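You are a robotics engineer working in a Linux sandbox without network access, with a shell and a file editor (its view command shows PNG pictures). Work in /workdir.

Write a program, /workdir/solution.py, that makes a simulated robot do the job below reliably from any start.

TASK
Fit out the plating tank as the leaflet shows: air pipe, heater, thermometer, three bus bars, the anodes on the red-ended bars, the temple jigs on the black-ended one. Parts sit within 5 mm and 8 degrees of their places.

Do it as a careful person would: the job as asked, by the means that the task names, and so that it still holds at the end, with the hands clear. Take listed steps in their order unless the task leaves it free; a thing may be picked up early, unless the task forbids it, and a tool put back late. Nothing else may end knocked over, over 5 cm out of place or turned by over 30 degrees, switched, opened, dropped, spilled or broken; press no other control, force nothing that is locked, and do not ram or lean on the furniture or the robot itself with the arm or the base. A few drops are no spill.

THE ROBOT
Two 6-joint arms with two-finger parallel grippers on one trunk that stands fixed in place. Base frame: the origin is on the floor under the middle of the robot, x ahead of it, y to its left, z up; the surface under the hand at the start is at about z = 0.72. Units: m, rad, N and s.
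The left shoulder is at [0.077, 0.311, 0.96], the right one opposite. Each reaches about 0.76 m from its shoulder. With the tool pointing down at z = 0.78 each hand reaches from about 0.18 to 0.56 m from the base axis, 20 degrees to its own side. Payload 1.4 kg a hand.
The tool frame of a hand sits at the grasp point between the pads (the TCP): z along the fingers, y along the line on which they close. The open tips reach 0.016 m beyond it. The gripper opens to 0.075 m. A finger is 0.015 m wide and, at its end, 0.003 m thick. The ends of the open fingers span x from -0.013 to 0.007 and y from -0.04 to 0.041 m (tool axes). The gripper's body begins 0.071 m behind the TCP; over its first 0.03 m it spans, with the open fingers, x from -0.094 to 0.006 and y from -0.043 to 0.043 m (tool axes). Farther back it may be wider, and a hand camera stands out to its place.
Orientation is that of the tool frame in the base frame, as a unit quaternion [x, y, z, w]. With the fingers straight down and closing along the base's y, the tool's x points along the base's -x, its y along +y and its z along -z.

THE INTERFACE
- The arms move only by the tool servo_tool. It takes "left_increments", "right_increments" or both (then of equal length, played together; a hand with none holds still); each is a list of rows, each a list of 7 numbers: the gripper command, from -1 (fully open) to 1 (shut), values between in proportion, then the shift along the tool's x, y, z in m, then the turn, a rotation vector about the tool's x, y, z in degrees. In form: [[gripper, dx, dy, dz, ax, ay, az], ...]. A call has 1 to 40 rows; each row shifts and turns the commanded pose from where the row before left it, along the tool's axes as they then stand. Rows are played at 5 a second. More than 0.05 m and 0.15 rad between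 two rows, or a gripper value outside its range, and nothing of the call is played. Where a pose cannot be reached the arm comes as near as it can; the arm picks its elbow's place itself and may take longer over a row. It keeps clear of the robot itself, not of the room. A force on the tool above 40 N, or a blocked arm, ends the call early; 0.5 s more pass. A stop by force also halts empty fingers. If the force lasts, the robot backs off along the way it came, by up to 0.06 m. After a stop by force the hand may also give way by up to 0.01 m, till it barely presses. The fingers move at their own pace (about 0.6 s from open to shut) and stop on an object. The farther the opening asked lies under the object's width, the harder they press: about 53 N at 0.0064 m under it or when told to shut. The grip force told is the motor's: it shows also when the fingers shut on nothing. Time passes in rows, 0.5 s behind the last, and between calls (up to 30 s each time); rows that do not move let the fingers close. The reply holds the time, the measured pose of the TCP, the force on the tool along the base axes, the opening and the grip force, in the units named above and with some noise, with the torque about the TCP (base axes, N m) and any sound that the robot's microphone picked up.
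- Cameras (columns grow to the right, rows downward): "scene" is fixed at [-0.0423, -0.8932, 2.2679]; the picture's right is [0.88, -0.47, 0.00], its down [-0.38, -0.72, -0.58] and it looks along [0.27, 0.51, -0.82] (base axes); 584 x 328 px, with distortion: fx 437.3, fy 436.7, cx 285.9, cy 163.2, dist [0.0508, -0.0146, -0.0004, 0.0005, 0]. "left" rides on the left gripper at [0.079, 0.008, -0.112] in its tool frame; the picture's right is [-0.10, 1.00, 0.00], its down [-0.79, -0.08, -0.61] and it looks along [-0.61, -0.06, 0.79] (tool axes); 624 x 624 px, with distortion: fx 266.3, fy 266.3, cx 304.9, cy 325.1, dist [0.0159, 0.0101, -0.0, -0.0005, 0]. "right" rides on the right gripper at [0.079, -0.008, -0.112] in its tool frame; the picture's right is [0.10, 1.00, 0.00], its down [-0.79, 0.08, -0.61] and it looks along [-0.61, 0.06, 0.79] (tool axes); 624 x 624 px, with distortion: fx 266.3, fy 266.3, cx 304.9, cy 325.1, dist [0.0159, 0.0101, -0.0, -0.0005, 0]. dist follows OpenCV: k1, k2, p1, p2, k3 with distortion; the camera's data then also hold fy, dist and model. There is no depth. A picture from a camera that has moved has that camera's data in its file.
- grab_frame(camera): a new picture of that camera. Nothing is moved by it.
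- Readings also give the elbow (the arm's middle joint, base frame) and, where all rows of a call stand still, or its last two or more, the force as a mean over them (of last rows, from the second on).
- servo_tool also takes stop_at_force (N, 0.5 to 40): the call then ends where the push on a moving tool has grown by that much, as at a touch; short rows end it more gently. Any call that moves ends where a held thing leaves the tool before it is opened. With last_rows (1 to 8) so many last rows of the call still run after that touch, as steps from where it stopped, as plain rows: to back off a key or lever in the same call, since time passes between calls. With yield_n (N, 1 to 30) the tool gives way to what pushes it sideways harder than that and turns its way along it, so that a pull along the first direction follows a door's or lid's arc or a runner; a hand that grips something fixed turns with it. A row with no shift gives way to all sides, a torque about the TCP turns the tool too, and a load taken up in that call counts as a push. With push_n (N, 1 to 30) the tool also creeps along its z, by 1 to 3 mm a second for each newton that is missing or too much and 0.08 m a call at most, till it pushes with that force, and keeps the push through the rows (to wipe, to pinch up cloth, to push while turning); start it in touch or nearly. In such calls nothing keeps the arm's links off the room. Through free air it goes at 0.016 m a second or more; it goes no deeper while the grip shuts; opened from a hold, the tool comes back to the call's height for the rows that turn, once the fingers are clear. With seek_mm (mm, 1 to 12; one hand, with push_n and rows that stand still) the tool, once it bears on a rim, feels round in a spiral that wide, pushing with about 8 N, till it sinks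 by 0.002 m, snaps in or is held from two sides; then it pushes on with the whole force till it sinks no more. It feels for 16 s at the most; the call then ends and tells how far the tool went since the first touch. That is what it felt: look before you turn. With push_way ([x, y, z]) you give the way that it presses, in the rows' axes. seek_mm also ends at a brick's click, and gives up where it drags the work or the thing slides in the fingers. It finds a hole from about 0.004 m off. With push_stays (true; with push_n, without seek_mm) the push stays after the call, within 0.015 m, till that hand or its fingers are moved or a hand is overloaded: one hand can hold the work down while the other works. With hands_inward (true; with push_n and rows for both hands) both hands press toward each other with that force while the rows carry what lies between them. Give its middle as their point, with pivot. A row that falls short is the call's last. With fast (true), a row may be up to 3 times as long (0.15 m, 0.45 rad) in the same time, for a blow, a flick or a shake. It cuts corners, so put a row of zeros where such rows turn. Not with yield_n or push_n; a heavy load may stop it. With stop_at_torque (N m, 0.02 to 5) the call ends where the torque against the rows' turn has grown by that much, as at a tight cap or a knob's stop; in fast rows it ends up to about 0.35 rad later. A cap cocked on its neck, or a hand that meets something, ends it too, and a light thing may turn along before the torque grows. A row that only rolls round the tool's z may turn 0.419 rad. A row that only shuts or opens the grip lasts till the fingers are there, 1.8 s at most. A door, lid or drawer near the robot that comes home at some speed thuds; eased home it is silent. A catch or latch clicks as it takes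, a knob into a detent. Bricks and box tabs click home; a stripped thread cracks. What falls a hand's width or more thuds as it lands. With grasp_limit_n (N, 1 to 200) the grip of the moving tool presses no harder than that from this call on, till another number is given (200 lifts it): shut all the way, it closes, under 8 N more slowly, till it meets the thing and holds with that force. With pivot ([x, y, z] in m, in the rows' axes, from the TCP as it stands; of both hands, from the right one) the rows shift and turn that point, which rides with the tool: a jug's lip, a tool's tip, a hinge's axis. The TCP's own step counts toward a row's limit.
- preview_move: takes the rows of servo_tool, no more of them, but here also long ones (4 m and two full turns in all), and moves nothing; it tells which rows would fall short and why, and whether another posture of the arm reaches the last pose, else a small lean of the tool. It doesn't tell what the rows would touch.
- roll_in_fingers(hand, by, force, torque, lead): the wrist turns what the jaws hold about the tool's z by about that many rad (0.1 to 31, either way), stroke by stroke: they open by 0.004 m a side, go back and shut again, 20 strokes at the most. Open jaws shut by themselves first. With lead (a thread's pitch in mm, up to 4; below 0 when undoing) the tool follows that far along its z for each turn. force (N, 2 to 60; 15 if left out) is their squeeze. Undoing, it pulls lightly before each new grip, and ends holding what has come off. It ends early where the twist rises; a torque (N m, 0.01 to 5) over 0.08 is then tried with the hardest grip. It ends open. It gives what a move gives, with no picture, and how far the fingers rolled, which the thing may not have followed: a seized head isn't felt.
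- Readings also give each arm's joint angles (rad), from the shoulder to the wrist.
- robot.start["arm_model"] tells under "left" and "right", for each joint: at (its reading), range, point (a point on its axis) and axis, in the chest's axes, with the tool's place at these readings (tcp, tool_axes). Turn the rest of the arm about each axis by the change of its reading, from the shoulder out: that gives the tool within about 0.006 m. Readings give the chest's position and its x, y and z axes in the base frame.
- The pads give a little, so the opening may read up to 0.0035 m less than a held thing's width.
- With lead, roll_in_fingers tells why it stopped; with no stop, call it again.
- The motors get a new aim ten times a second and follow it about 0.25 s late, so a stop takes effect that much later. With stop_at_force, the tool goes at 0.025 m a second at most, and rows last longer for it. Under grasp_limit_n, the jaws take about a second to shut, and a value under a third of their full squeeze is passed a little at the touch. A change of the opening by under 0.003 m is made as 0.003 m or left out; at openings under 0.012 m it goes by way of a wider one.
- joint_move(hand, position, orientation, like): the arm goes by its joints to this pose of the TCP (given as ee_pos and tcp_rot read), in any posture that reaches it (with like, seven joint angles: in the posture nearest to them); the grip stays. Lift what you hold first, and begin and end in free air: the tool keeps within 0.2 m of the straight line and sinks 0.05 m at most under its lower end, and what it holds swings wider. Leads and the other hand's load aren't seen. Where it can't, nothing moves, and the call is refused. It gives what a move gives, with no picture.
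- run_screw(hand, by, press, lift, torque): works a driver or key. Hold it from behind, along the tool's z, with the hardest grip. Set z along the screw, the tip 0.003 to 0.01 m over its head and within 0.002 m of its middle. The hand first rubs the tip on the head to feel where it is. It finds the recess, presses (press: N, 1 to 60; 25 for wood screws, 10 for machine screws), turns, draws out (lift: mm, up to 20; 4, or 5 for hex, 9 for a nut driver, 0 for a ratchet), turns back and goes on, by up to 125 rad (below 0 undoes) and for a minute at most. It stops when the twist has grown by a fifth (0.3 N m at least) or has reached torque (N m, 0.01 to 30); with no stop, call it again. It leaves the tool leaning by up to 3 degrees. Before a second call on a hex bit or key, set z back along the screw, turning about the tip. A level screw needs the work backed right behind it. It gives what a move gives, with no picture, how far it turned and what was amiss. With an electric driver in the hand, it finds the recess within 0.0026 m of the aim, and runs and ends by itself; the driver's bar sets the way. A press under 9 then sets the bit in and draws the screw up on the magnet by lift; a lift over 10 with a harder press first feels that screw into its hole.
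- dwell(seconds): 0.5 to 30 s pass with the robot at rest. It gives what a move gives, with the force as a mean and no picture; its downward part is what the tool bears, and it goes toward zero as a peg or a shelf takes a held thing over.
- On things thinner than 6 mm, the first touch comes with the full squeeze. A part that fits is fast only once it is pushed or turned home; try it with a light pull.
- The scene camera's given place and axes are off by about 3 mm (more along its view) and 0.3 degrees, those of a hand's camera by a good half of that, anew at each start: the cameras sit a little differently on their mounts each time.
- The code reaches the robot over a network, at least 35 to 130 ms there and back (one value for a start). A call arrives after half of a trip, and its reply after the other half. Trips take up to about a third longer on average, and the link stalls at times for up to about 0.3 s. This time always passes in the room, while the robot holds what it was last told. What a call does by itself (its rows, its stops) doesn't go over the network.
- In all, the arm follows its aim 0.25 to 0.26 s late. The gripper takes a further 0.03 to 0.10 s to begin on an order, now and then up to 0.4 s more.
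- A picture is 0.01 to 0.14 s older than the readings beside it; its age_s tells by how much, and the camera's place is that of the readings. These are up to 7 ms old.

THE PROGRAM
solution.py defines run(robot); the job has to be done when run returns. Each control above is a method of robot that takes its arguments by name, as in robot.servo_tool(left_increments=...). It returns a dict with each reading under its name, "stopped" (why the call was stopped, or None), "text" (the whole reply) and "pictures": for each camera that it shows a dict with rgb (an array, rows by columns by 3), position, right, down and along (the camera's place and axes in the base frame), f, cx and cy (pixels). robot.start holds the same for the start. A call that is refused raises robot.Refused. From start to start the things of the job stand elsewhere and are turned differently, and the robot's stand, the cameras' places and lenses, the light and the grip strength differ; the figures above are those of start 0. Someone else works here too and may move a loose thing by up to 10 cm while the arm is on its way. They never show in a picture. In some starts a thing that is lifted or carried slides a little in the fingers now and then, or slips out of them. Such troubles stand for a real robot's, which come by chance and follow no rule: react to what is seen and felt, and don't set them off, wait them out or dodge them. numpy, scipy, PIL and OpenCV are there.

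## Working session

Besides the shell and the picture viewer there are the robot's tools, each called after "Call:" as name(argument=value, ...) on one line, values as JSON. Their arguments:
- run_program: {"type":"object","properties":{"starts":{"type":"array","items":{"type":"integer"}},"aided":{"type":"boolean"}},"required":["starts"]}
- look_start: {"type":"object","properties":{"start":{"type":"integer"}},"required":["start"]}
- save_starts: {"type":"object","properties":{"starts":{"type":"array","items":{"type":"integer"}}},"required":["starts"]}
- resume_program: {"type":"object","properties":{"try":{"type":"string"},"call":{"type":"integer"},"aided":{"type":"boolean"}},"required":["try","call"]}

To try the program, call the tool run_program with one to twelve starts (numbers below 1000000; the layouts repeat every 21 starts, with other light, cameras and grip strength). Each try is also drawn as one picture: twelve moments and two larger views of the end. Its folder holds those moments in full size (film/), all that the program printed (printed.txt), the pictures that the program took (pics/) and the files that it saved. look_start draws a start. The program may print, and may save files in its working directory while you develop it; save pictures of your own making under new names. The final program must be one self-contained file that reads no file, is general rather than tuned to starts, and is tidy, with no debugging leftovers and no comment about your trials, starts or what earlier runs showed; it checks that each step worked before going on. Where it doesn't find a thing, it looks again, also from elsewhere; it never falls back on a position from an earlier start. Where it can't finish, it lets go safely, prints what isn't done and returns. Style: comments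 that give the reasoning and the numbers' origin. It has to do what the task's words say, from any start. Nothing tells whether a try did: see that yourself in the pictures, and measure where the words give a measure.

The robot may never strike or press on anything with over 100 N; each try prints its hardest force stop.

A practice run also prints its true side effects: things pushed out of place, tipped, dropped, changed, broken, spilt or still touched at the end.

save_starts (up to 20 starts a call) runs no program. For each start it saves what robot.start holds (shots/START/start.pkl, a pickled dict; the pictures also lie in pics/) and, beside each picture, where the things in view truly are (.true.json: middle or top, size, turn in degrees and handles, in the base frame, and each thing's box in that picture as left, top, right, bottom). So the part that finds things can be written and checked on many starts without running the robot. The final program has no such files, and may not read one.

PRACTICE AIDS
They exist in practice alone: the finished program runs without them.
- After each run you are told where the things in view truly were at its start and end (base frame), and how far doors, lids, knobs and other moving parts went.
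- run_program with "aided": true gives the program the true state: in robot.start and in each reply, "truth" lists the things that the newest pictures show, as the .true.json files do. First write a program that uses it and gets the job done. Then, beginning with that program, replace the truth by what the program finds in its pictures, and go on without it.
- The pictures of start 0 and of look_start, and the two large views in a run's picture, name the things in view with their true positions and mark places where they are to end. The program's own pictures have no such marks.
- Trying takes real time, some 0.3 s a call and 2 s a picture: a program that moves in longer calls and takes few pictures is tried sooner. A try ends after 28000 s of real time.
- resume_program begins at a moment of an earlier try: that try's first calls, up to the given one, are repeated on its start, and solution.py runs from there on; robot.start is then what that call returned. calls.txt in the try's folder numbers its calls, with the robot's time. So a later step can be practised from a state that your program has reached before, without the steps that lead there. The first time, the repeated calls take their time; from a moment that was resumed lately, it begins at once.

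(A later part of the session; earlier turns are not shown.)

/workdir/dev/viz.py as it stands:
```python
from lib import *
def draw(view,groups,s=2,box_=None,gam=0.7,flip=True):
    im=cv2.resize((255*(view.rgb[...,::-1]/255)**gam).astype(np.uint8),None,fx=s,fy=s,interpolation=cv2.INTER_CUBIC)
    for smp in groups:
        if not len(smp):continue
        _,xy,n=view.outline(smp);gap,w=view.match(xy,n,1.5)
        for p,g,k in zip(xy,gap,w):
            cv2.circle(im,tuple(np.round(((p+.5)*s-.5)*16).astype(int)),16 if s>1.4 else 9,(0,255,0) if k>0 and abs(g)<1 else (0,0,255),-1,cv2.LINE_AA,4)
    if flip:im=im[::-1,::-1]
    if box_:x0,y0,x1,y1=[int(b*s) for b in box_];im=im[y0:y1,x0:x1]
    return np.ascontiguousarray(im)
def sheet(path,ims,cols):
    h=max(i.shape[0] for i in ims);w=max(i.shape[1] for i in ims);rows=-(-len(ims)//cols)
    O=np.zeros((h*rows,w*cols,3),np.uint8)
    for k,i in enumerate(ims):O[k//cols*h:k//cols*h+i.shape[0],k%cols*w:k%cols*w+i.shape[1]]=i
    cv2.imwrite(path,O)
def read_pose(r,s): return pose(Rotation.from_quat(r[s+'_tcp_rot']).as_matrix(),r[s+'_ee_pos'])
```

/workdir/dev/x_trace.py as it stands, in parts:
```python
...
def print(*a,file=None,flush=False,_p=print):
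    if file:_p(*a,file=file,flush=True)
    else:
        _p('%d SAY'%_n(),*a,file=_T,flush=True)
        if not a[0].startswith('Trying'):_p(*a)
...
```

Call:
run_program(starts=[130,131,132,133,134,135,136,137,138,139,140,141], aided=false)

```text
start 130: the program ran to its end; ended at 1643 s after 1479 calls; force stops 0; side effects: none; picture: runs/036_start130/film.png
truly, at the start (base frame, m): plating tank middle [0.566, -0.066, 0.779], turned -97.0 degrees; air pipe middle [0.395, -0.367, 0.797], turned -91.0 degrees; rod heater middle [0.373, 0.26, 0.799], turned -75.0 degrees; stem thermometer middle [0.386, 0.211, 0.795], turned -75.0 degrees; red-ended bus bar middle [0.367, -0.078, 0.74], turned -94.0 degrees; black-ended bus bar middle [0.337, -0.075, 0.74], turned -94.0 degrees; red-ended bus bar middle [0.396, -0.08, 0.74], turned -94.0 degrees; nickel anode middle [0.528, 0.234, 0.805], turned -77.0 degrees; nickel anode middle [0.544, 0.162, 0.805], turned -77.0 degrees; nickel anode middle [0.596, 0.249, 0.805], turned -77.0 degrees; nickel anode middle [0.612, 0.177, 0.805], turned -77.0 degrees; temple jig middle [0.473, -0.366, 0.805], turned -94.0 degrees; temple jig middle [0.543, -0.371, 0.805], turned -94.0 degrees; bar rest middle [0.367, -0.078, 0.729], turned -94.0 degrees; heater holder middle [0.379, 0.235, 0.772], turned -75.0 degrees; jig stand middle [0.508, -0.369, 0.78], turned -94.0 degrees
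truly, at the end (base frame, m): plating tank middle [0.566, -0.066, 0.779], turned -97.0 degrees; air pipe middle [0.566, -0.05, 0.805], turned -97.0 degrees; rod heater middle [0.604, 0.041, 0.813], turned -96.0 degrees; stem thermometer middle [0.58, -0.18, 0.809], turned -103.0 degrees; red-ended bus bar middle [0.519, -0.06, 0.838], turned -96.0 degrees; black-ended bus bar middle [0.566, -0.065, 0.838], turned -97.0 degrees; red-ended bus bar middle [0.615, -0.071, 0.838], turned -97.0 degrees; nickel anode middle [0.62, -0.02, 0.813], turned -97.0 degrees; nickel anode middle [0.609, -0.118, 0.813], turned -97.0 degrees; nickel anode middle [0.524, -0.011, 0.813], turned -96.0 degrees; nickel anode middle [0.513, -0.109, 0.813], turned -96.0 degrees; temple jig middle [0.559, -0.124, 0.813], turned -96.0 degrees; temple jig middle [0.573, -0.004, 0.813], turned -97.0 degrees; heater holder middle [0.38, 0.236, 0.772], turned -75.0 degrees; jig stand middle [0.508, -0.369, 0.78], turned -94.0 degrees; anode stand middle [0.57, 0.205, 0.78], turned -77.0 degrees
Trying again: the air pipe has slid in the fingers.
Trying again: the air pipe has slid in the fingers.
Trying again: the thermometer has slid in the fingers.
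Trying again: the thermometer is held up on its way in.
Trying again: the thermometer is held up on its way in.
Trying again: the bus bar is held up on its way in.
The tank is fitted out.

start 131: the program ran to its end; ended at 1535 s after 1330 calls; force stops 0; side effects: none; picture: runs/036_start131/film.png
truly, at the start (base frame, m): plating tank middle [0.551, -0.099, 0.779], turned -95.0 degrees; air pipe middle [0.375, -0.407, 0.797], turned -93.0 degrees; rod heater middle [0.406, 0.205, 0.799], turned -120.0 degrees; stem thermometer middle [0.381, 0.161, 0.795], turned -120.0 degrees; red-ended bus bar middle [0.36, -0.088, 0.74], turned -91.0 degrees; black-ended bus bar middle [0.33, -0.088, 0.74], turned -91.0 degrees; red-ended bus bar middle [0.39, -0.088, 0.74], turned -91.0 degrees; nickel anode middle [0.55, 0.236, 0.805], turned -118.0 degrees; nickel anode middle [0.516, 0.171, 0.805], turned -118.0 degrees; nickel anode middle [0.613, 0.204, 0.805], turned -118.0 degrees; nickel anode middle [0.578, 0.138, 0.805], turned -118.0 degrees; temple jig middle [0.504, -0.365, 0.805], turned -86.0 degrees; temple jig middle [0.574, -0.36, 0.805], turned -86.0 degrees; bar rest middle [0.36, -0.088, 0.729], turned -91.0 degrees; heater holder middle [0.393, 0.183, 0.772], turned -120.0 degrees; jig stand middle [0.539, -0.363, 0.78], turned -86.0 degrees
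truly, at the end (base frame, m): plating tank middle [0.551, -0.099, 0.779], turned -95.0 degrees; air pipe middle [0.551, -0.083, 0.805], turned -96.0 degrees; rod heater middle [0.588, 0.009, 0.813], turned -95.0 degrees; stem thermometer middle [0.567, -0.212, 0.809], turned -93.0 degrees; red-ended bus bar middle [0.503, -0.093, 0.838], turned -96.0 degrees; black-ended bus bar middle [0.551, -0.097, 0.838], turned -96.0 degrees; red-ended bus bar middle [0.599, -0.101, 0.838], turned -95.0 degrees; nickel anode middle [0.604, -0.053, 0.813], turned -95.0 degrees; nickel anode middle [0.594, -0.152, 0.813], turned -95.0 degrees; nickel anode middle [0.508, -0.045, 0.813], turned -96.0 degrees; nickel anode middle [0.498, -0.142, 0.813], turned -96.0 degrees; temple jig middle [0.545, -0.158, 0.813], turned -96.0 degrees; temple jig middle [0.557, -0.037, 0.813], turned -96.0 degrees; jig stand middle [0.539, -0.363, 0.78], turned -86.0 degrees; anode stand middle [0.564, 0.187, 0.78], turned -118.0 degrees
The tank is fitted out.

start 132: the program ran to its end; ended at 1413 s after 1242 calls; force stops 0; side effects: none; picture: runs/036_start132/film.png
truly, at the start (base frame, m): plating tank middle [0.567, -0.068, 0.779], turned -89.0 degrees; air pipe middle [0.387, -0.36, 0.797], turned -81.0 degrees; rod heater middle [0.388, 0.242, 0.799], turned -95.0 degrees; stem thermometer middle [0.383, 0.192, 0.795], turned -95.0 degrees; red-ended bus bar middle [0.38, -0.081, 0.74], turned -90.0 degrees; black-ended bus bar middle [0.35, -0.081, 0.74], turned -90.0 degrees; red-ended bus bar middle [0.41, -0.081, 0.74], turned -90.0 degrees; nickel anode middle [0.494, 0.262, 0.805], turned -83.0 degrees; nickel anode middle [0.503, 0.189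, 0.805], turned -83.0 degrees; nickel anode middle [0.564, 0.271, 0.805], turned -83.0 degrees; nickel anode middle [0.573, 0.197, 0.805], turned -83.0 degrees; temple jig middle [0.546, -0.357, 0.805], turned -53.0 degrees; temple jig middle [0.602, -0.315, 0.805], turned -53.0 degrees; bar rest middle [0.38, -0.081, 0.729], turned -90.0 degrees; heater holder middle [0.386, 0.217, 0.772], turned -95.0 degrees; jig stand middle [0.574, -0.335, 0.78], turned -53.0 degrees
truly, at the end (base frame, m): plating tank middle [0.567, -0.068, 0.779], turned -89.0 degrees; air pipe middle [0.567, -0.052, 0.805], turned -90.0 degrees; rod heater middle [0.593, 0.043, 0.813], turned -89.0 degrees; stem thermometer middle [0.595, -0.178, 0.809], turned -90.0 degrees; red-ended bus bar middle [0.519, -0.067, 0.838], turned -89.0 degrees; black-ended bus bar middle [0.568, -0.066, 0.838], turned -89.0 degrees; red-ended bus bar middle [0.616, -0.067, 0.838], turned -89.0 degrees; nickel anode middle [0.615, -0.016, 0.813], turned -89.0 degrees; nickel anode middle [0.616, -0.118, 0.813], turned -89.0 degrees; nickel anode middle [0.518, -0.019, 0.813], turned -89.0 degrees; nickel anode middle [0.52, -0.117, 0.813], turned -89.0 degrees; temple jig middle [0.569, -0.127, 0.813], turned -89.0 degrees; temple jig middle [0.567, -0.006, 0.813], turned -89.0 degrees; heater holder middle [0.386, 0.217, 0.772], turned -95.0 degrees; jig stand middle [0.574, -0.336, 0.78], turned -53.0 degrees; anode stand middle [0.533, 0.23, 0.78], turned -83.0 degrees
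The tank is fitted out.

start 133: the program ran to its end; ended at 1636 s after 1365 calls; force stops 0; side effects: none; picture: runs/036_start133/film.png
truly, at the start (base frame, m): plating tank middle [0.593, -0.086, 0.779], turned -90.0 degrees; air pipe middle [0.43, -0.398, 0.797], turned -91.0 degrees; rod heater middle [0.394, 0.23, 0.799], turned -104.0 degrees; stem thermometer middle [0.382, 0.181, 0.795], turned -104.0 degrees; red-ended bus bar middle [0.383, -0.06, 0.74], turned -101.0 degrees; black-ended bus bar middle [0.354, -0.054, 0.74], turned -101.0 degrees; red-ended bus bar middle [0.412, -0.066, 0.74], turned -101.0 degrees; nickel anode middle [0.503, 0.203, 0.805], turned -93.0 degrees; nickel anode middle [0.499, 0.129, 0.805], turned -93.0 degrees; nickel anode middle [0.573, 0.2, 0.805], turned -93.0 degrees; nickel anode middle [0.569, 0.126, 0.805], turned -93.0 degrees; temple jig middle [0.511, -0.319, 0.805], turned -89.0 degrees; temple jig middle [0.581, -0.317, 0.805], turned -89.0 degrees; bar rest middle [0.383, -0.06, 0.729], turned -101.0 degrees; jig stand middle [0.546, -0.318, 0.78], turned -89.0 degrees; heater holder middle [0.388, 0.206, 0.772], turned -104.0 degrees
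truly, at the end (base frame, m): plating tank middle [0.593, -0.086, 0.779], turned -90.0 degrees; air pipe middle [0.591, -0.071, 0.805], turned -90.0 degrees; rod heater middle [0.617, 0.025, 0.813], turned -89.0 degrees; stem thermometer middle [0.619, -0.197, 0.809], turned -89.0 degrees; red-ended bus bar middle [0.545, -0.085, 0.838], turned -90.0 degrees; black-ended bus bar middle [0.593, -0.086, 0.838], turned -90.0 degrees; red-ended bus bar middle [0.641, -0.086, 0.838], turned -90.0 degrees; nickel anode middle [0.64, -0.035, 0.813], turned -90.0 degrees; nickel anode middle [0.641, -0.135, 0.813], turned -90.0 degrees; nickel anode middle [0.545, -0.036, 0.813], turned -90.0 degrees; nickel anode middle [0.545, -0.136, 0.813], turned -90.0 degrees; temple jig middle [0.593, -0.148, 0.813], turned -90.0 degrees; temple jig middle [0.592, -0.025, 0.813], turned -90.0 degrees; heater holder middle [0.388, 0.206, 0.772], turned -104.0 degrees; jig stand middle [0.542, -0.335, 0.78], turned -88.0 degrees; anode stand middle [0.536, 0.164, 0.78], turned -93.0 degrees
The tank is fitted out.

start 134: the program ran to its end; ended at 1401 s after 1269 calls; force stops 0; side effects: none; picture: runs/036_start134/film.png
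truly, at the start (base frame, m): plating tank middle [0.553, -0.085, 0.779], turned -97.0 degrees; air pipe middle [0.385, -0.349, 0.797], turned -83.0 degrees; rod heater middle [0.359, 0.238, 0.799], turned -82.0 degrees; stem thermometer middle [0.366, 0.189, 0.795], turned -82.0 degrees; red-ended bus bar middle [0.373, -0.056, 0.74], turned -82.0 degrees; black-ended bus bar middle [0.343, -0.06, 0.74], turned -82.0 degrees; red-ended bus bar middle [0.402, -0.052, 0.74], turned -82.0 degrees; nickel anode middle [0.495, 0.215, 0.805], turned -70.0 degrees; nickel anode middle [0.52, 0.145, 0.805], turned -70.0 degrees; nickel anode middle [0.561, 0.239, 0.805], turned -70.0 degrees; nickel anode middle [0.586, 0.169, 0.805], turned -70.0 degrees; temple jig middle [0.52, -0.336, 0.805], turned -112.0 degrees; temple jig middle [0.585, -0.363, 0.805], turned -112.0 degrees; bar rest middle [0.373, -0.056, 0.729], turned -82.0 degrees; heater holder middle [0.362, 0.214, 0.772], turned -82.0 degrees; jig stand middle [0.553, -0.349, 0.78], turned -112.0 degrees
truly, at the end (base frame, m): plating tank middle [0.553, -0.085, 0.779], turned -97.0 degrees; air pipe middle [0.554, -0.069, 0.805], turned -97.0 degrees; rod heater middle [0.592, 0.022, 0.813], turned -96.0 degrees; stem thermometer middle [0.566, -0.198, 0.809], turned -99.0 degrees; red-ended bus bar middle [0.505, -0.078, 0.838], turned -96.0 degrees; black-ended bus bar middle [0.553, -0.084, 0.838], turned -97.0 degrees; red-ended bus bar middle [0.601, -0.09, 0.838], turned -97.0 degrees; nickel anode middle [0.607, -0.041, 0.813], turned -97.0 degrees; nickel anode middle [0.595, -0.139, 0.813], turned -97.0 degrees; nickel anode middle [0.511, -0.029, 0.813], turned -96.0 degrees; nickel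 anode middle [0.5, -0.128, 0.813], turned -96.0 degrees; temple jig middle [0.545, -0.143, 0.813], turned -96.0 degrees; temple jig middle [0.559, -0.024, 0.813], turned -97.0 degrees; jig stand middle [0.553, -0.349, 0.78], turned -112.0 degrees; anode stand middle [0.54, 0.192, 0.78], turned -70.0 degrees
Trying again: the anode has slid in the fingers.
The tank is fitted out.

start 135: the program ran to its end; ended at 1548 s after 1338 calls; force stops 0; side effects: none; picture: runs/036_start135/film.png
truly, at the start (base frame, m): plating tank middle [0.569, -0.057, 0.779], turned -79.0 degrees; air pipe middle [0.456, -0.43, 0.797], turned -76.0 degrees; rod heater middle [0.364, 0.26, 0.799], turned -69.0 degrees; stem thermometer middle [0.381, 0.213, 0.795], turned -69.0 degrees; red-ended bus bar middle [0.374, -0.038, 0.74], turned -87.0 degrees; black-ended bus bar middle [0.344, -0.04, 0.74], turned -87.0 degrees; red-ended bus bar middle [0.404, -0.037, 0.74], turned -87.0 degrees; nickel anode middle [0.499, 0.264, 0.805], turned -74.0 degrees; nickel anode middle [0.519, 0.192, 0.805], turned -74.0 degrees; nickel anode middle [0.566, 0.283, 0.805], turned -74.0 degrees; nickel anode middle [0.586, 0.212, 0.805], turned -74.0 degrees; temple jig middle [0.574, -0.317, 0.805], turned -88.0 degrees; temple jig middle [0.644, -0.314, 0.805], turned -88.0 degrees; bar rest middle [0.374, -0.038, 0.729], turned -87.0 degrees; heater holder middle [0.372, 0.237, 0.772], turned -69.0 degrees; jig stand middle [0.609, -0.316, 0.78], turned -88.0 degrees
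truly, at the end (base frame, m): plating tank middle [0.569, -0.057, 0.779], turned -79.0 degrees; air pipe middle [0.565, -0.041, 0.805], turned -79.0 degrees; rod heater middle [0.573, 0.056, 0.813], turned -79.0 degrees; stem thermometer middle [0.617, -0.162, 0.809], turned -79.0 degrees; red-ended bus bar middle [0.521, -0.067, 0.838], turned -79.0 degrees; black-ended bus bar middle [0.569, -0.059, 0.838], turned -79.0 degrees; red-ended bus bar middle [0.617, -0.049, 0.838], turned -79.0 degrees; nickel anode middle [0.606, 0.001, 0.813], turned -79.0 degrees; nickel anode middle [0.626, -0.098, 0.813], turned -79.0 degrees; nickel anode middle [0.511, -0.019, 0.813], turned -79.0 degrees; nickel anode middle [0.531, -0.116, 0.813], turned -79.0 degrees; temple jig middle [0.58, -0.117, 0.813], turned -78.0 degrees; temple jig middle [0.557, 0.001, 0.813], turned -79.0 degrees; heater holder middle [0.373, 0.236, 0.772], turned -70.0 degrees; anode stand middle [0.542, 0.238, 0.78], turned -74.0 degrees; jig stand middle [0.609, -0.316, 0.78], turned -88.0 degrees
The tank is fitted out.

start 136: the program ran to its end; ended at 1496 s after 1342 calls; force stops 0; side effects: none; picture: runs/036_start136/film.png
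truly, at the start (base frame, m): plating tank middle [0.567, -0.101, 0.779], turned -95.0 degrees; air pipe middle [0.387, -0.423, 0.797], turned -92.0 degrees; rod heater middle [0.407, 0.191, 0.799], turned -86.0 degrees; stem thermometer middle [0.41, 0.142, 0.795], turned -86.0 degrees; red-ended bus bar middle [0.363, -0.074, 0.74], turned -92.0 degrees; black-ended bus bar middle [0.333, -0.073, 0.74], turned -92.0 degrees; red-ended bus bar middle [0.393, -0.075, 0.74], turned -92.0 degrees; nickel anode middle [0.494, 0.223, 0.805], turned -88.0 degrees; nickel anode middle [0.497, 0.149, 0.805], turned -88.0 degrees; nickel anode middle [0.564, 0.226, 0.805], turned -88.0 degrees; nickel anode middle [0.567, 0.152, 0.805], turned -88.0 degrees; temple jig middle [0.532, -0.386, 0.805], turned -72.0 degrees; temple jig middle [0.598, -0.365, 0.805], turned -72.0 degrees; bar rest middle [0.363, -0.074, 0.729], turned -92.0 degrees; jig stand middle [0.565, -0.376, 0.78], turned -72.0 degrees; heater holder middle [0.408, 0.166, 0.772], turned -86.0 degrees
truly, at the end (base frame, m): plating tank middle [0.567, -0.101, 0.779], turned -95.0 degrees; air pipe middle [0.566, -0.085, 0.805], turned -95.0 degrees; rod heater middle [0.603, 0.007, 0.813], turned -95.0 degrees; stem thermometer middle [0.582, -0.214, 0.809], turned -94.0 degrees; red-ended bus bar middle [0.519, -0.097, 0.838], turned -95.0 degrees; black-ended bus bar middle [0.566, -0.101, 0.838], turned -95.0 degrees; red-ended bus bar middle [0.615, -0.104, 0.838], turned -95.0 degrees; nickel anode middle [0.619, -0.055, 0.813], turned -95.0 degrees; nickel anode middle [0.611, -0.155, 0.813], turned -95.0 degrees; nickel anode middle [0.523, -0.048, 0.813], turned -95.0 degrees; nickel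 anode middle [0.514, -0.146, 0.813], turned -95.0 degrees; temple jig middle [0.561, -0.161, 0.813], turned -95.0 degrees; temple jig middle [0.571, -0.041, 0.813], turned -95.0 degrees; heater holder middle [0.408, 0.166, 0.772], turned -86.0 degrees; jig stand middle [0.565, -0.376, 0.78], turned -72.0 degrees; anode stand middle [0.53, 0.187, 0.78], turned -88.0 degrees
The tank is fitted out.

start 137: the program ran to its end; ended at 1654 s after 1453 calls; force stops 0; side effects: none; picture: runs/036_start137/film.png
truly, at the start (base frame, m): plating tank middle [0.566, -0.08, 0.779], turned -87.0 degrees; air pipe middle [0.405, -0.338, 0.797], turned -114.0 degrees; rod heater middle [0.359, 0.208, 0.799], turned -89.0 degrees; stem thermometer middle [0.36, 0.158, 0.795], turned -89.0 degrees; red-ended bus bar middle [0.397, -0.052, 0.74], turned -82.0 degrees; black-ended bus bar middle [0.367, -0.056, 0.74], turned -82.0 degrees; red-ended bus bar middle [0.427, -0.048, 0.74], turned -82.0 degrees; nickel anode middle [0.502, 0.277, 0.805], turned -101.0 degrees; nickel anode middle [0.489, 0.204, 0.805], turned -101.0 degrees; nickel anode middle [0.571, 0.264, 0.805], turned -101.0 degrees; nickel anode middle [0.558, 0.191, 0.805], turned -101.0 degrees; temple jig middle [0.561, -0.359, 0.805], turned -77.0 degrees; temple jig middle [0.629, -0.343, 0.805], turned -77.0 degrees; bar rest middle [0.397, -0.052, 0.729], turned -82.0 degrees; heater holder middle [0.36, 0.183, 0.772], turned -89.0 degrees; jig stand middle [0.595, -0.351, 0.78], turned -77.0 degrees
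truly, at the end (base frame, m): plating tank middle [0.566, -0.08, 0.779], turned -87.0 degrees; air pipe middle [0.564, -0.064, 0.805], turned -87.0 degrees; rod heater middle [0.587, 0.032, 0.813], turned -86.0 degrees; stem thermometer middle [0.596, -0.189, 0.809], turned -88.0 degrees; red-ended bus bar middle [0.518, -0.081, 0.838], turned -87.0 degrees; black-ended bus bar middle [0.566, -0.079, 0.838], turned -88.0 degrees; red-ended bus bar middle [0.614, -0.076, 0.838], turned -87.0 degrees; nickel anode middle [0.612, -0.027, 0.813], turned -87.0 degrees; nickel anode middle [0.616, -0.127, 0.813], turned -87.0 degrees; nickel anode middle [0.516, -0.031, 0.813], turned -87.0 degrees; nickel anode middle [0.52, -0.132, 0.813], turned -87.0 degrees; temple jig middle [0.568, -0.14, 0.813], turned -87.0 degrees; temple jig middle [0.563, -0.019, 0.813], turned -88.0 degrees; heater holder middle [0.359, 0.184, 0.772], turned -89.0 degrees; anode stand middle [0.53, 0.234, 0.78], turned -101.0 degrees; jig stand middle [0.595, -0.351, 0.78], turned -77.0 degrees
Trying again: the bus bar is held up on its way in.
The tank is fitted out.

start 138: the program ran to its end; ended at 1440 s after 1246 calls; force stops 0; side effects: none; picture: runs/036_start138/film.png
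truly, at the start (base frame, m): plating tank middle [0.553, -0.079, 0.779], turned -89.0 degrees; air pipe middle [0.4, -0.391, 0.797], turned -87.0 degrees; rod heater middle [0.413, 0.228, 0.799], turned -83.0 degrees; stem thermometer middle [0.42, 0.178, 0.795], turned -83.0 degrees; red-ended bus bar middle [0.392, -0.061, 0.74], turned -84.0 degrees; black-ended bus bar middle [0.362, -0.064, 0.74], turned -84.0 degrees; red-ended bus bar middle [0.421, -0.058, 0.74], turned -84.0 degrees; nickel anode middle [0.549, 0.24, 0.805], turned -110.0 degrees; nickel anode middle [0.524, 0.171, 0.805], turned -110.0 degrees; nickel anode middle [0.615, 0.216, 0.805], turned -110.0 degrees; nickel anode middle [0.589, 0.146, 0.805], turned -110.0 degrees; temple jig middle [0.496, -0.344, 0.805], turned -98.0 degrees; temple jig middle [0.565, -0.354, 0.805], turned -98.0 degrees; bar rest middle [0.392, -0.061, 0.729], turned -84.0 degrees; heater holder middle [0.416, 0.203, 0.772], turned -83.0 degrees; jig stand middle [0.531, -0.349, 0.78], turned -98.0 degrees
truly, at the end (base frame, m): plating tank middle [0.553, -0.079, 0.779], turned -89.0 degrees; air pipe middle [0.552, -0.064, 0.805], turned -89.0 degrees; rod heater middle [0.578, 0.032, 0.813], turned -89.0 degrees; stem thermometer middle [0.58, -0.19, 0.809], turned -90.0 degrees; red-ended bus bar middle [0.505, -0.079, 0.838], turned -89.0 degrees; black-ended bus bar middle [0.553, -0.079, 0.838], turned -89.0 degrees; red-ended bus bar middle [0.601, -0.078, 0.838], turned -89.0 degrees; nickel anode middle [0.6, -0.028, 0.813], turned -89.0 degrees; nickel anode middle [0.602, -0.127, 0.813], turned -89.0 degrees; nickel anode middle [0.504, -0.03, 0.813], turned -89.0 degrees; nickel anode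 middle [0.505, -0.128, 0.813], turned -89.0 degrees; temple jig middle [0.553, -0.139, 0.813], turned -89.0 degrees; temple jig middle [0.551, -0.019, 0.813], turned -89.0 degrees; heater holder middle [0.416, 0.202, 0.772], turned -83.0 degrees; jig stand middle [0.531, -0.349, 0.78], turned -98.0 degrees; anode stand middle [0.569, 0.193, 0.78], turned -110.0 degrees
The tank is fitted out.

start 139: the program ran to its end; ended at 1487 s after 1282 calls; force stops 0; side effects: none; picture: runs/036_start139/film.png
truly, at the start (base frame, m): plating tank middle [0.539, -0.075, 0.779], turned -93.0 degrees; air pipe middle [0.385, -0.382, 0.797], turned -82.0 degrees; rod heater middle [0.349, 0.229, 0.799], turned -87.0 degrees; stem thermometer middle [0.352, 0.179, 0.795], turned -87.0 degrees; red-ended bus bar middle [0.373, -0.037, 0.74], turned -95.0 degrees; black-ended bus bar middle [0.343, -0.034, 0.74], turned -95.0 degrees; red-ended bus bar middle [0.403, -0.039, 0.74], turned -95.0 degrees; nickel anode middle [0.502, 0.25, 0.805], turned -69.0 degrees; nickel anode middle [0.529, 0.181, 0.805], turned -69.0 degrees; nickel anode middle [0.567, 0.276, 0.805], turned -69.0 degrees; nickel anode middle [0.594, 0.207, 0.805], turned -69.0 degrees; temple jig middle [0.504, -0.309, 0.805], turned -88.0 degrees; temple jig middle [0.574, -0.308, 0.805], turned -88.0 degrees; bar rest middle [0.373, -0.037, 0.729], turned -95.0 degrees; heater holder middle [0.351, 0.204, 0.772], turned -87.0 degrees; jig stand middle [0.539, -0.309, 0.78], turned -88.0 degrees
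truly, at the end (base frame, m): plating tank middle [0.539, -0.075, 0.779], turned -93.0 degrees; air pipe middle [0.539, -0.059, 0.805], turned -93.0 degrees; rod heater middle [0.571, 0.035, 0.813], turned -92.0 degrees; stem thermometer middle [0.561, -0.188, 0.809], turned -93.0 degrees; red-ended bus bar middle [0.491, -0.073, 0.838], turned -92.0 degrees; black-ended bus bar middle [0.539, -0.074, 0.838], turned -93.0 degrees; red-ended bus bar middle [0.588, -0.077, 0.838], turned -93.0 degrees; nickel anode middle [0.59, -0.028, 0.813], turned -93.0 degrees; nickel anode middle [0.585, -0.125, 0.813], turned -93.0 degrees; nickel anode middle [0.493, -0.024, 0.813], turned -92.0 degrees; nickel anode middle [0.489, -0.123, 0.813], turned -92.0 degrees; temple jig middle [0.536, -0.134, 0.813], turned -93.0 degrees; temple jig middle [0.541, -0.013, 0.813], turned -93.0 degrees; heater holder middle [0.351, 0.203, 0.772], turned -88.0 degrees; jig stand middle [0.525, -0.33, 0.78], turned -88.0 degrees; anode stand middle [0.548, 0.228, 0.78], turned -69.0 degrees
The tank is fitted out.

start 140: the program ran to its end; ended at 1522 s after 1318 calls; force stops 0; side effects: none; picture: runs/036_start140/film.png
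truly, at the start (base frame, m): plating tank middle [0.544, -0.105, 0.779], turned -90.0 degrees; air pipe middle [0.419, -0.367, 0.797], turned -87.0 degrees; rod heater middle [0.401, 0.24, 0.799], turned -66.0 degrees; stem thermometer middle [0.421, 0.194, 0.795], turned -66.0 degrees; red-ended bus bar middle [0.377, -0.082, 0.74], turned -88.0 degrees; black-ended bus bar middle [0.347, -0.083, 0.74], turned -88.0 degrees; red-ended bus bar middle [0.407, -0.081, 0.74], turned -88.0 degrees; nickel anode middle [0.525, 0.214, 0.805], turned -100.0 degrees; nickel anode middle [0.513, 0.141, 0.805], turned -100.0 degrees; nickel anode middle [0.594, 0.202, 0.805], turned -100.0 degrees; nickel anode middle [0.582, 0.129, 0.805], turned -100.0 degrees; temple jig middle [0.506, -0.376, 0.805], turned -86.0 degrees; temple jig middle [0.575, -0.37, 0.805], turned -86.0 degrees; bar rest middle [0.377, -0.082, 0.729], turned -88.0 degrees; heater holder middle [0.411, 0.217, 0.772], turned -66.0 degrees; jig stand middle [0.541, -0.373, 0.78], turned -86.0 degrees
truly, at the end (base frame, m): plating tank middle [0.544, -0.105, 0.779], turned -90.0 degrees; air pipe middle [0.542, -0.089, 0.805], turned -90.0 degrees; rod heater middle [0.57, 0.006, 0.813], turned -89.0 degrees; stem thermometer middle [0.571, -0.216, 0.809], turned -90.0 degrees; red-ended bus bar middle [0.495, -0.105, 0.838], turned -90.0 degrees; black-ended bus bar middle [0.544, -0.106, 0.838], turned -90.0 degrees; red-ended bus bar middle [0.592, -0.105, 0.838], turned -90.0 degrees; nickel anode middle [0.592, -0.054, 0.813], turned -90.0 degrees; nickel anode middle [0.593, -0.155, 0.813], turned -90.0 degrees; nickel anode middle [0.495, -0.056, 0.813], turned -90.0 degrees; nickel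 anode middle [0.495, -0.155, 0.813], turned -90.0 degrees; temple jig middle [0.544, -0.165, 0.813], turned -90.0 degrees; temple jig middle [0.544, -0.045, 0.813], turned -90.0 degrees; heater holder middle [0.411, 0.217, 0.772], turned -66.0 degrees; jig stand middle [0.541, -0.373, 0.78], turned -86.0 degrees; anode stand middle [0.553, 0.172, 0.78], turned -100.0 degrees
The tank is fitted out.

start 141: the program ran to its end; ended at 1328 s after 1154 calls; force stops 0; side effects: none; picture: runs/036_start141/film.png
truly, at the start (base frame, m): plating tank middle [0.551, -0.09, 0.779], turned -99.0 degrees; air pipe middle [0.382, -0.385, 0.797], turned -82.0 degrees; rod heater middle [0.429, 0.209, 0.799], turned -93.0 degrees; stem thermometer middle [0.426, 0.159, 0.795], turned -93.0 degrees; red-ended bus bar middle [0.378, -0.064, 0.74], turned -93.0 degrees; black-ended bus bar middle [0.348, -0.062, 0.74], turned -93.0 degrees; red-ended bus bar middle [0.408, -0.066, 0.74], turned -93.0 degrees; nickel anode middle [0.529, 0.211, 0.805], turned -69.0 degrees; nickel anode middle [0.555, 0.141, 0.805], turned -69.0 degrees; nickel anode middle [0.595, 0.235, 0.805], turned -69.0 degrees; nickel anode middle [0.621, 0.166, 0.805], turned -69.0 degrees; temple jig middle [0.491, -0.346, 0.805], turned -82.0 degrees; temple jig middle [0.561, -0.337, 0.805], turned -82.0 degrees; bar rest middle [0.378, -0.064, 0.729], turned -93.0 degrees; heater holder middle [0.427, 0.184, 0.772], turned -93.0 degrees; jig stand middle [0.526, -0.341, 0.78], turned -82.0 degrees
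truly, at the end (base frame, m): plating tank middle [0.551, -0.09, 0.779], turned -99.0 degrees; air pipe middle [0.553, -0.074, 0.805], turned -100.0 degrees; rod heater middle [0.596, 0.014, 0.813], turned -99.0 degrees; stem thermometer middle [0.559, -0.204, 0.809], turned -100.0 degrees; red-ended bus bar middle [0.504, -0.08, 0.838], turned -99.0 degrees; black-ended bus bar middle [0.551, -0.088, 0.838], turned -99.0 degrees; red-ended bus bar middle [0.599, -0.096, 0.838], turned -99.0 degrees; nickel anode middle [0.607, -0.046, 0.813], turned -99.0 degrees; nickel anode middle [0.591, -0.144, 0.813], turned -99.0 degrees; nickel anode middle [0.512, -0.032, 0.813], turned -99.0 degrees; nickel anode middle [0.495, -0.131, 0.813], turned -99.0 degrees; temple jig middle [0.541, -0.148, 0.813], turned -99.0 degrees; temple jig middle [0.56, -0.03, 0.813], turned -99.0 degrees; jig stand middle [0.526, -0.341, 0.78], turned -82.0 degrees; heater holder middle [0.427, 0.184, 0.772], turned -93.0 degrees; anode stand middle [0.575, 0.188, 0.78], turned -69.0 degrees
Trying again: the anode has slid in the fingers.
The tank is fitted out.
```

```bash
cd /workdir && ls runs/036_start130 | head -20; ls runs/036_start130/film | head -20; cat runs/036_start130/printed.txt | head -20; grep -l "truly" -r runs/036_start130 2>/dev/null | head
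```

```text
calls.txt
film
film.png
pics
printed.txt
solution.py
00_0s.png
01_63s.png
02_107s.png
03_167s.png
04_265s.png
05_406s.png
06_555s.png
07_758s.png
08_933s.png
09_1147s.png
10_1340s.png
11_1643s.png
Trying again: the air pipe has slid in the fingers.
Trying again: the air pipe has slid in the fingers.
Trying again: the thermometer has slid in the fingers.
Trying again: the thermometer is held up on its way in.
Trying again: the thermometer is held up on its way in.
Trying again: the bus bar is held up on its way in.
The tank is fitted out.
runs/036_start130/solution.py
```

View /workdir/runs/036_start130/film.png

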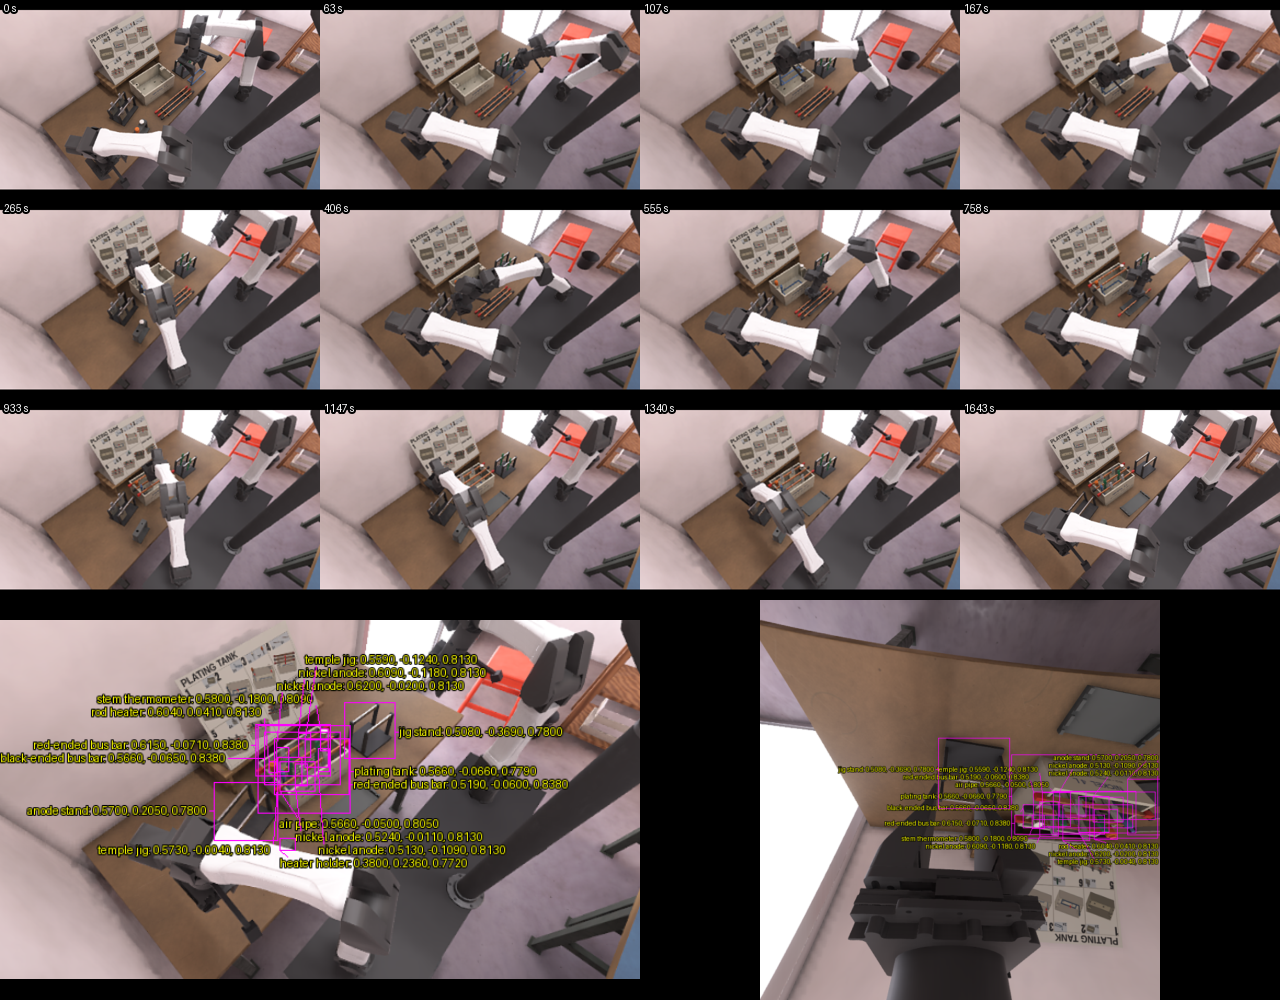

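```bash
cd /workdir && cat > dev/judge36.py <<'P'
import numpy as np
# tank, pipe, heater, thermo, near red, black, far red, 4 anodes, 2 jigs: x y z yaw (mm, deg), copied from the reply
D = {
130:"566 -66 779 -97|566 -50 805 -97|604 41 813 -96|580 -180 809 -103|519 -60 838 -96|566 -65 838 -97|615 -71 838 -97|620 -20 813 -97|609 -118 813 -97|524 -11 813 -96|513 -109 813 -96|559 -124 813 -96|573 -4 813 -97",
131:"551 -99 779 -95|551 -83 805 -96|588 9 813 -95|567 -212 809 -93|503 -93 838 -96|551 -97 838 -96|599 -101 838 -95|604 -53 813 -95|594 -152 813 -95|508 -45 813 -96|498 -142 813 -96|545 -158 813 -96|557 -37 813 -96",
132:"567 -68 779 -89|567 -52 805 -90|593 43 813 -89|595 -178 809 -90|519 -67 838 -89|568 -66 838 -89|616 -67 838 -89|615 -16 813 -89|616 -118 813 -89|518 -19 813 -89|520 -117 813 -89|569 -127 813 -89|567 -6 813 -89",
133:"593 -86 779 -90|591 -71 805 -90|617 25 813 -89|619 -197 809 -89|545 -85 838 -90|593 -86 838 -90|641 -86 838 -90|640 -35 813 -90|641 -135 813 -90|545 -36 813 -90|545 -136 813 -90|593 -148 813 -90|592 -25 813 -90",
134:"553 -85 779 -97|554 -69 805 -97|592 22 813 -96|566 -198 809 -99|505 -78 838 -96|553 -84 838 -97|601 -90 838 -97|607 -41 813 -97|595 -139 813 -97|511 -29 813 -96|500 -128 813 -96|545 -143 813 -96|559 -24 813 -97",
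135:"569 -57 779 -79|565 -41 805 -79|573 56 813 -79|617 -162 809 -79|521 -67 838 -79|569 -59 838 -79|617 -49 838 -79|606 1 813 -79|626 -98 813 -79|511 -19 813 -79|531 -116 813 -79|580 -117 813 -78|557 1 813 -79",
136:"567 -101 779 -95|566 -85 805 -95|603 7 813 -95|582 -214 809 -94|519 -97 838 -95|566 -101 838 -95|615 -104 838 -95|619 -55 813 -95|611 -155 813 -95|523 -48 813 -95|514 -146 813 -95|561 -161 813 -95|571 -41 813 -95",
137:"566 -80 779 -87|564 -64 805 -87|587 32 813 -86|596 -189 809 -88|518 -81 838 -87|566 -79 838 -88|614 -76 838 -87|612 -27 813 -87|616 -127 813 -87|516 -31 813 -87|520 -132 813 -87|568 -140 813 -87|563 -19 813 -88",
138:"553 -79 779 -89|552 -64 805 -89|578 32 813 -89|580 -190 809 -90|505 -79 838 -89|553 -79 838 -89|601 -78 838 -89|600 -28 813 -89|602 -127 813 -89|504 -30 813 -89|505 -128 813 -89|553 -139 813 -89|551 -19 813 -89",
139:"539 -75 779 -93|539 -59 805 -93|571 35 813 -92|561 -188 809 -93|491 -73 838 -92|539 -74 838 -93|588 -77 838 -93|590 -28 813 -93|585 -125 813 -93|493 -24 813 -92|489 -123 813 -92|536 -134 813 -93|541 -13 813 -93",
140:"544 -105 779 -90|542 -89 805 -90|570 6 813 -89|571 -216 809 -90|495 -105 838 -90|544 -106 838 -90|592 -105 838 -90|592 -54 813 -90|593 -155 813 -90|495 -56 813 -90|495 -155 813 -90|544 -165 813 -90|544 -45 813 -90",
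141:"551 -90 779 -99|553 -74 805 -100|596 14 813 -99|559 -204 809 -100|504 -80 838 -99|551 -88 838 -99|599 -96 838 -99|607 -46 813 -99|591 -144 813 -99|512 -32 813 -99|495 -131 813 -99|541 -148 813 -99|560 -30 813 -99",
}
P=[("pipe",-15.7,0,805),("heater",-111,26,813),("thermo",111,26,809),("near",0,-48,838),("black",0,0,838),("far",0,48,838),
   ("aFL",-50,48,813),("aFR",50,48,813),("aNL",-50,-48,813),("aNR",50,-48,813),("jR",60,0,813),("jL",-60,0,813)]
def judge(D):
    for s,t in D.items():
        r=np.array([list(map(float,x.split())) for x in t.split("|")]); a=np.radians(r[0,3])
        u=np.array([np.cos(a),np.sin(a)]); v=np.array([-np.sin(a),np.cos(a)])
        e=[(np.linalg.norm([(p[:2]-r[0,:2])@u-U,(p[:2]-r[0,:2])@v-V,p[2]-Z]),abs(p[3]-r[0,3]),n) for p,(n,U,V,Z) in zip(r[1:],P)]
        print(s,"worst %.1f mm (%s)"%(max(e)[0],max(e)[2]),"worst turn %.0f (%s)"%(max(x[1] for x in e),max(e,key=lambda x:x[1])[2]))
if __name__=="__main__": judge(D)
P
python3 dev/judge36.py; cmp solution.py runs/036_start130/solution.py && echo same; ls runs/036_start130/pics | tail -5; cp solution.py dev/solution_final_v9.py
```

```text
130 worst 3.8 mm (aFR) worst turn 6 (thermo)
131 worst 2.8 mm (aNR) worst turn 2 (thermo)
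132 worst 2.3 mm (jL) worst turn 1 (pipe)
133 worst 2.1 mm (pipe) worst turn 1 (heater)
134 worst 2.0 mm (jL) worst turn 2 (thermo)
135 worst 2.3 mm (aNL) worst turn 1 (jR)
136 worst 2.4 mm (pipe) worst turn 1 (thermo)
137 worst 1.8 mm (thermo) worst turn 1 (heater)
138 worst 2.0 mm (aNR) worst turn 1 (thermo)
139 worst 2.5 mm (aFR) worst turn 1 (heater)
140 worst 2.0 mm (pipe) worst turn 1 (heater)
141 worst 2.9 mm (aFR) worst turn 1 (pipe)
same
983_right.png
989_left.json
989_left.png
992_left.json
992_left.png
```

```bash
cd /workdir && ls runs/036_start130/pics | grep png | sort -n | tr '\n' ' ' | cut -c1-2500; echo; sed -n 1,5p runs/036_start130/calls.txt; cat dev/show.py
```

```text
000_left.png 000_right.png 000_scene.png 008_left.png 013_right.png 019_left.png 025_right.png 029_right.png 032_right.png 044_right.png 051_right.png 058_right.png 064_right.png 070_right.png 080_right.png 088_right.png 109_right.png 112_right.png 119_right.png 129_right.png 138_right.png 149_right.png 156_right.png 166_left.png 169_left.png 180_left.png 189_left.png 206_left.png 210_left.png 217_left.png 224_left.png 234_left.png 247_left.png 254_left.png 262_right.png 266_right.png 277_right.png 286_right.png 303_right.png 310_right.png 317_right.png 324_right.png 334_right.png 343_right.png 350_right.png 359_right.png 368_right.png 375_right.png 384_right.png 392_right.png 401_right.png 414_right.png 421_right.png 428_right.png 432_right.png 443_right.png 451_right.png 469_right.png 472_right.png 479_right.png 487_right.png 496_right.png 508_right.png 516_right.png 523_right.png 526_right.png 537_right.png 542_right.png 550_right.png 554_right.png 562_right.png 569_right.png 574_right.png 579_right.png 585_right.png 596_right.png 603_right.png 610_right.png 616_right.png 621_right.png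 627_right.png 635_right.png 642_right.png 645_right.png 655_right.png 664_right.png 672_right.png 676_right.png 683_right.png 691_right.png 696_right.png 701_right.png 708_right.png 715_right.png 723_right.png 727_right.png 737_right.png 743_right.png 751_right.png 755_right.png 763_right.png 770_right.png 775_right.png 780_right.png 787_right.png 794_right.png 805_left.png 809_right.png 813_left.png 816_left.png 827_left.png 832_left.png 851_left.png 854_left.png 860_left.png 871_left.png 878_left.png 888_left.png 895_left.png 902_right.png 905_right.png 916_right.png 921_right.png 940_right.png 943_right.png 949_right.png 958_right.png 965_right.png 976_right.png 983_right.png 989_left.png 992_left.png 1002_left.png 1006_left.png 1026_left.png 1029_left.png 1035_left.png 1044_left.png 1051_left.png 1061_left.png 1068_left.png 1073_left.png 1077_left.png 1087_left.png 1095_left.png 1114_left.png 1117_left.png 1123_left.png 1132_left.png 1139_left.png 1150_left.png 1157_left.png 1164_right.png 1167_right.png 1178_right.png 1186_right.png 1207_right.png 1210_right.png 1216_right.png 1225_right.png 1232_right.png 1242_right.png 1249_right.png 1255_left.png 1258_left.png 1269_left.png 1273_left.png 1292_left.png 1295_left.png 1301_left.png 1310_left.png 1317_left.png 1327_left.png 1334_left.png 1342_right.png 1345_right.png 1355_right.png 1359_right.png 1377_right.png 1380_r

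1 0.8 s joint_move
2 6.1 s servo_tool
3 6.9 s joint_move
4 11.6 s servo_tool
5 12.7 s dwell
import sys,os,cv2,numpy as np
sys.path.insert(0,'dev')
from viz import sheet
run=sys.argv[1];ns=[a for a in sys.argv[2:] if a.isdigit()]
have=sorted(int(f[:4]) for f in os.listdir('runs/%s/look'%run));ims=[]
for n in ns:
    n=max(h for h in have if h<=int(n))
    im=cv2.imread('runs/%s/look/%04d.jpg'%(run,n))
    im=im[170:] if 'full' not in sys.argv else im
    cv2.putText(im,str(n),(5,20),0,.6,(255,255,0),2);ims.append(im)
sheet('v/a.png',ims,3)
```

```bash
cd /workdir && cat > dev/pics.py <<'P'
import sys,glob,cv2,numpy as np
run=sys.argv[1]; ims=[]
for n in sys.argv[2:]:
    f=glob.glob('runs/%s/pics/%03d_*.png'%(run,int(n)))[0]
    im=cv2.imread(f)[200:560,130:490]; im=cv2.resize(im,None,fx=1.15,fy=1.15,interpolation=cv2.INTER_CUBIC)
    cv2.putText(im,n,(5,20),0,.6,(255,255,0),2); ims.append(im)
while len(ims)%4: ims.append(0*ims[0])
cv2.imwrite('v/a.png',np.vstack([np.hstack(ims[i:i+4]) for i in range(0,len(ims),4)]))
P
python3 dev/pics.py 036_start130 266 277 286 303 310 324 334 343 368 401 414 421
```

```text
(no output)
```

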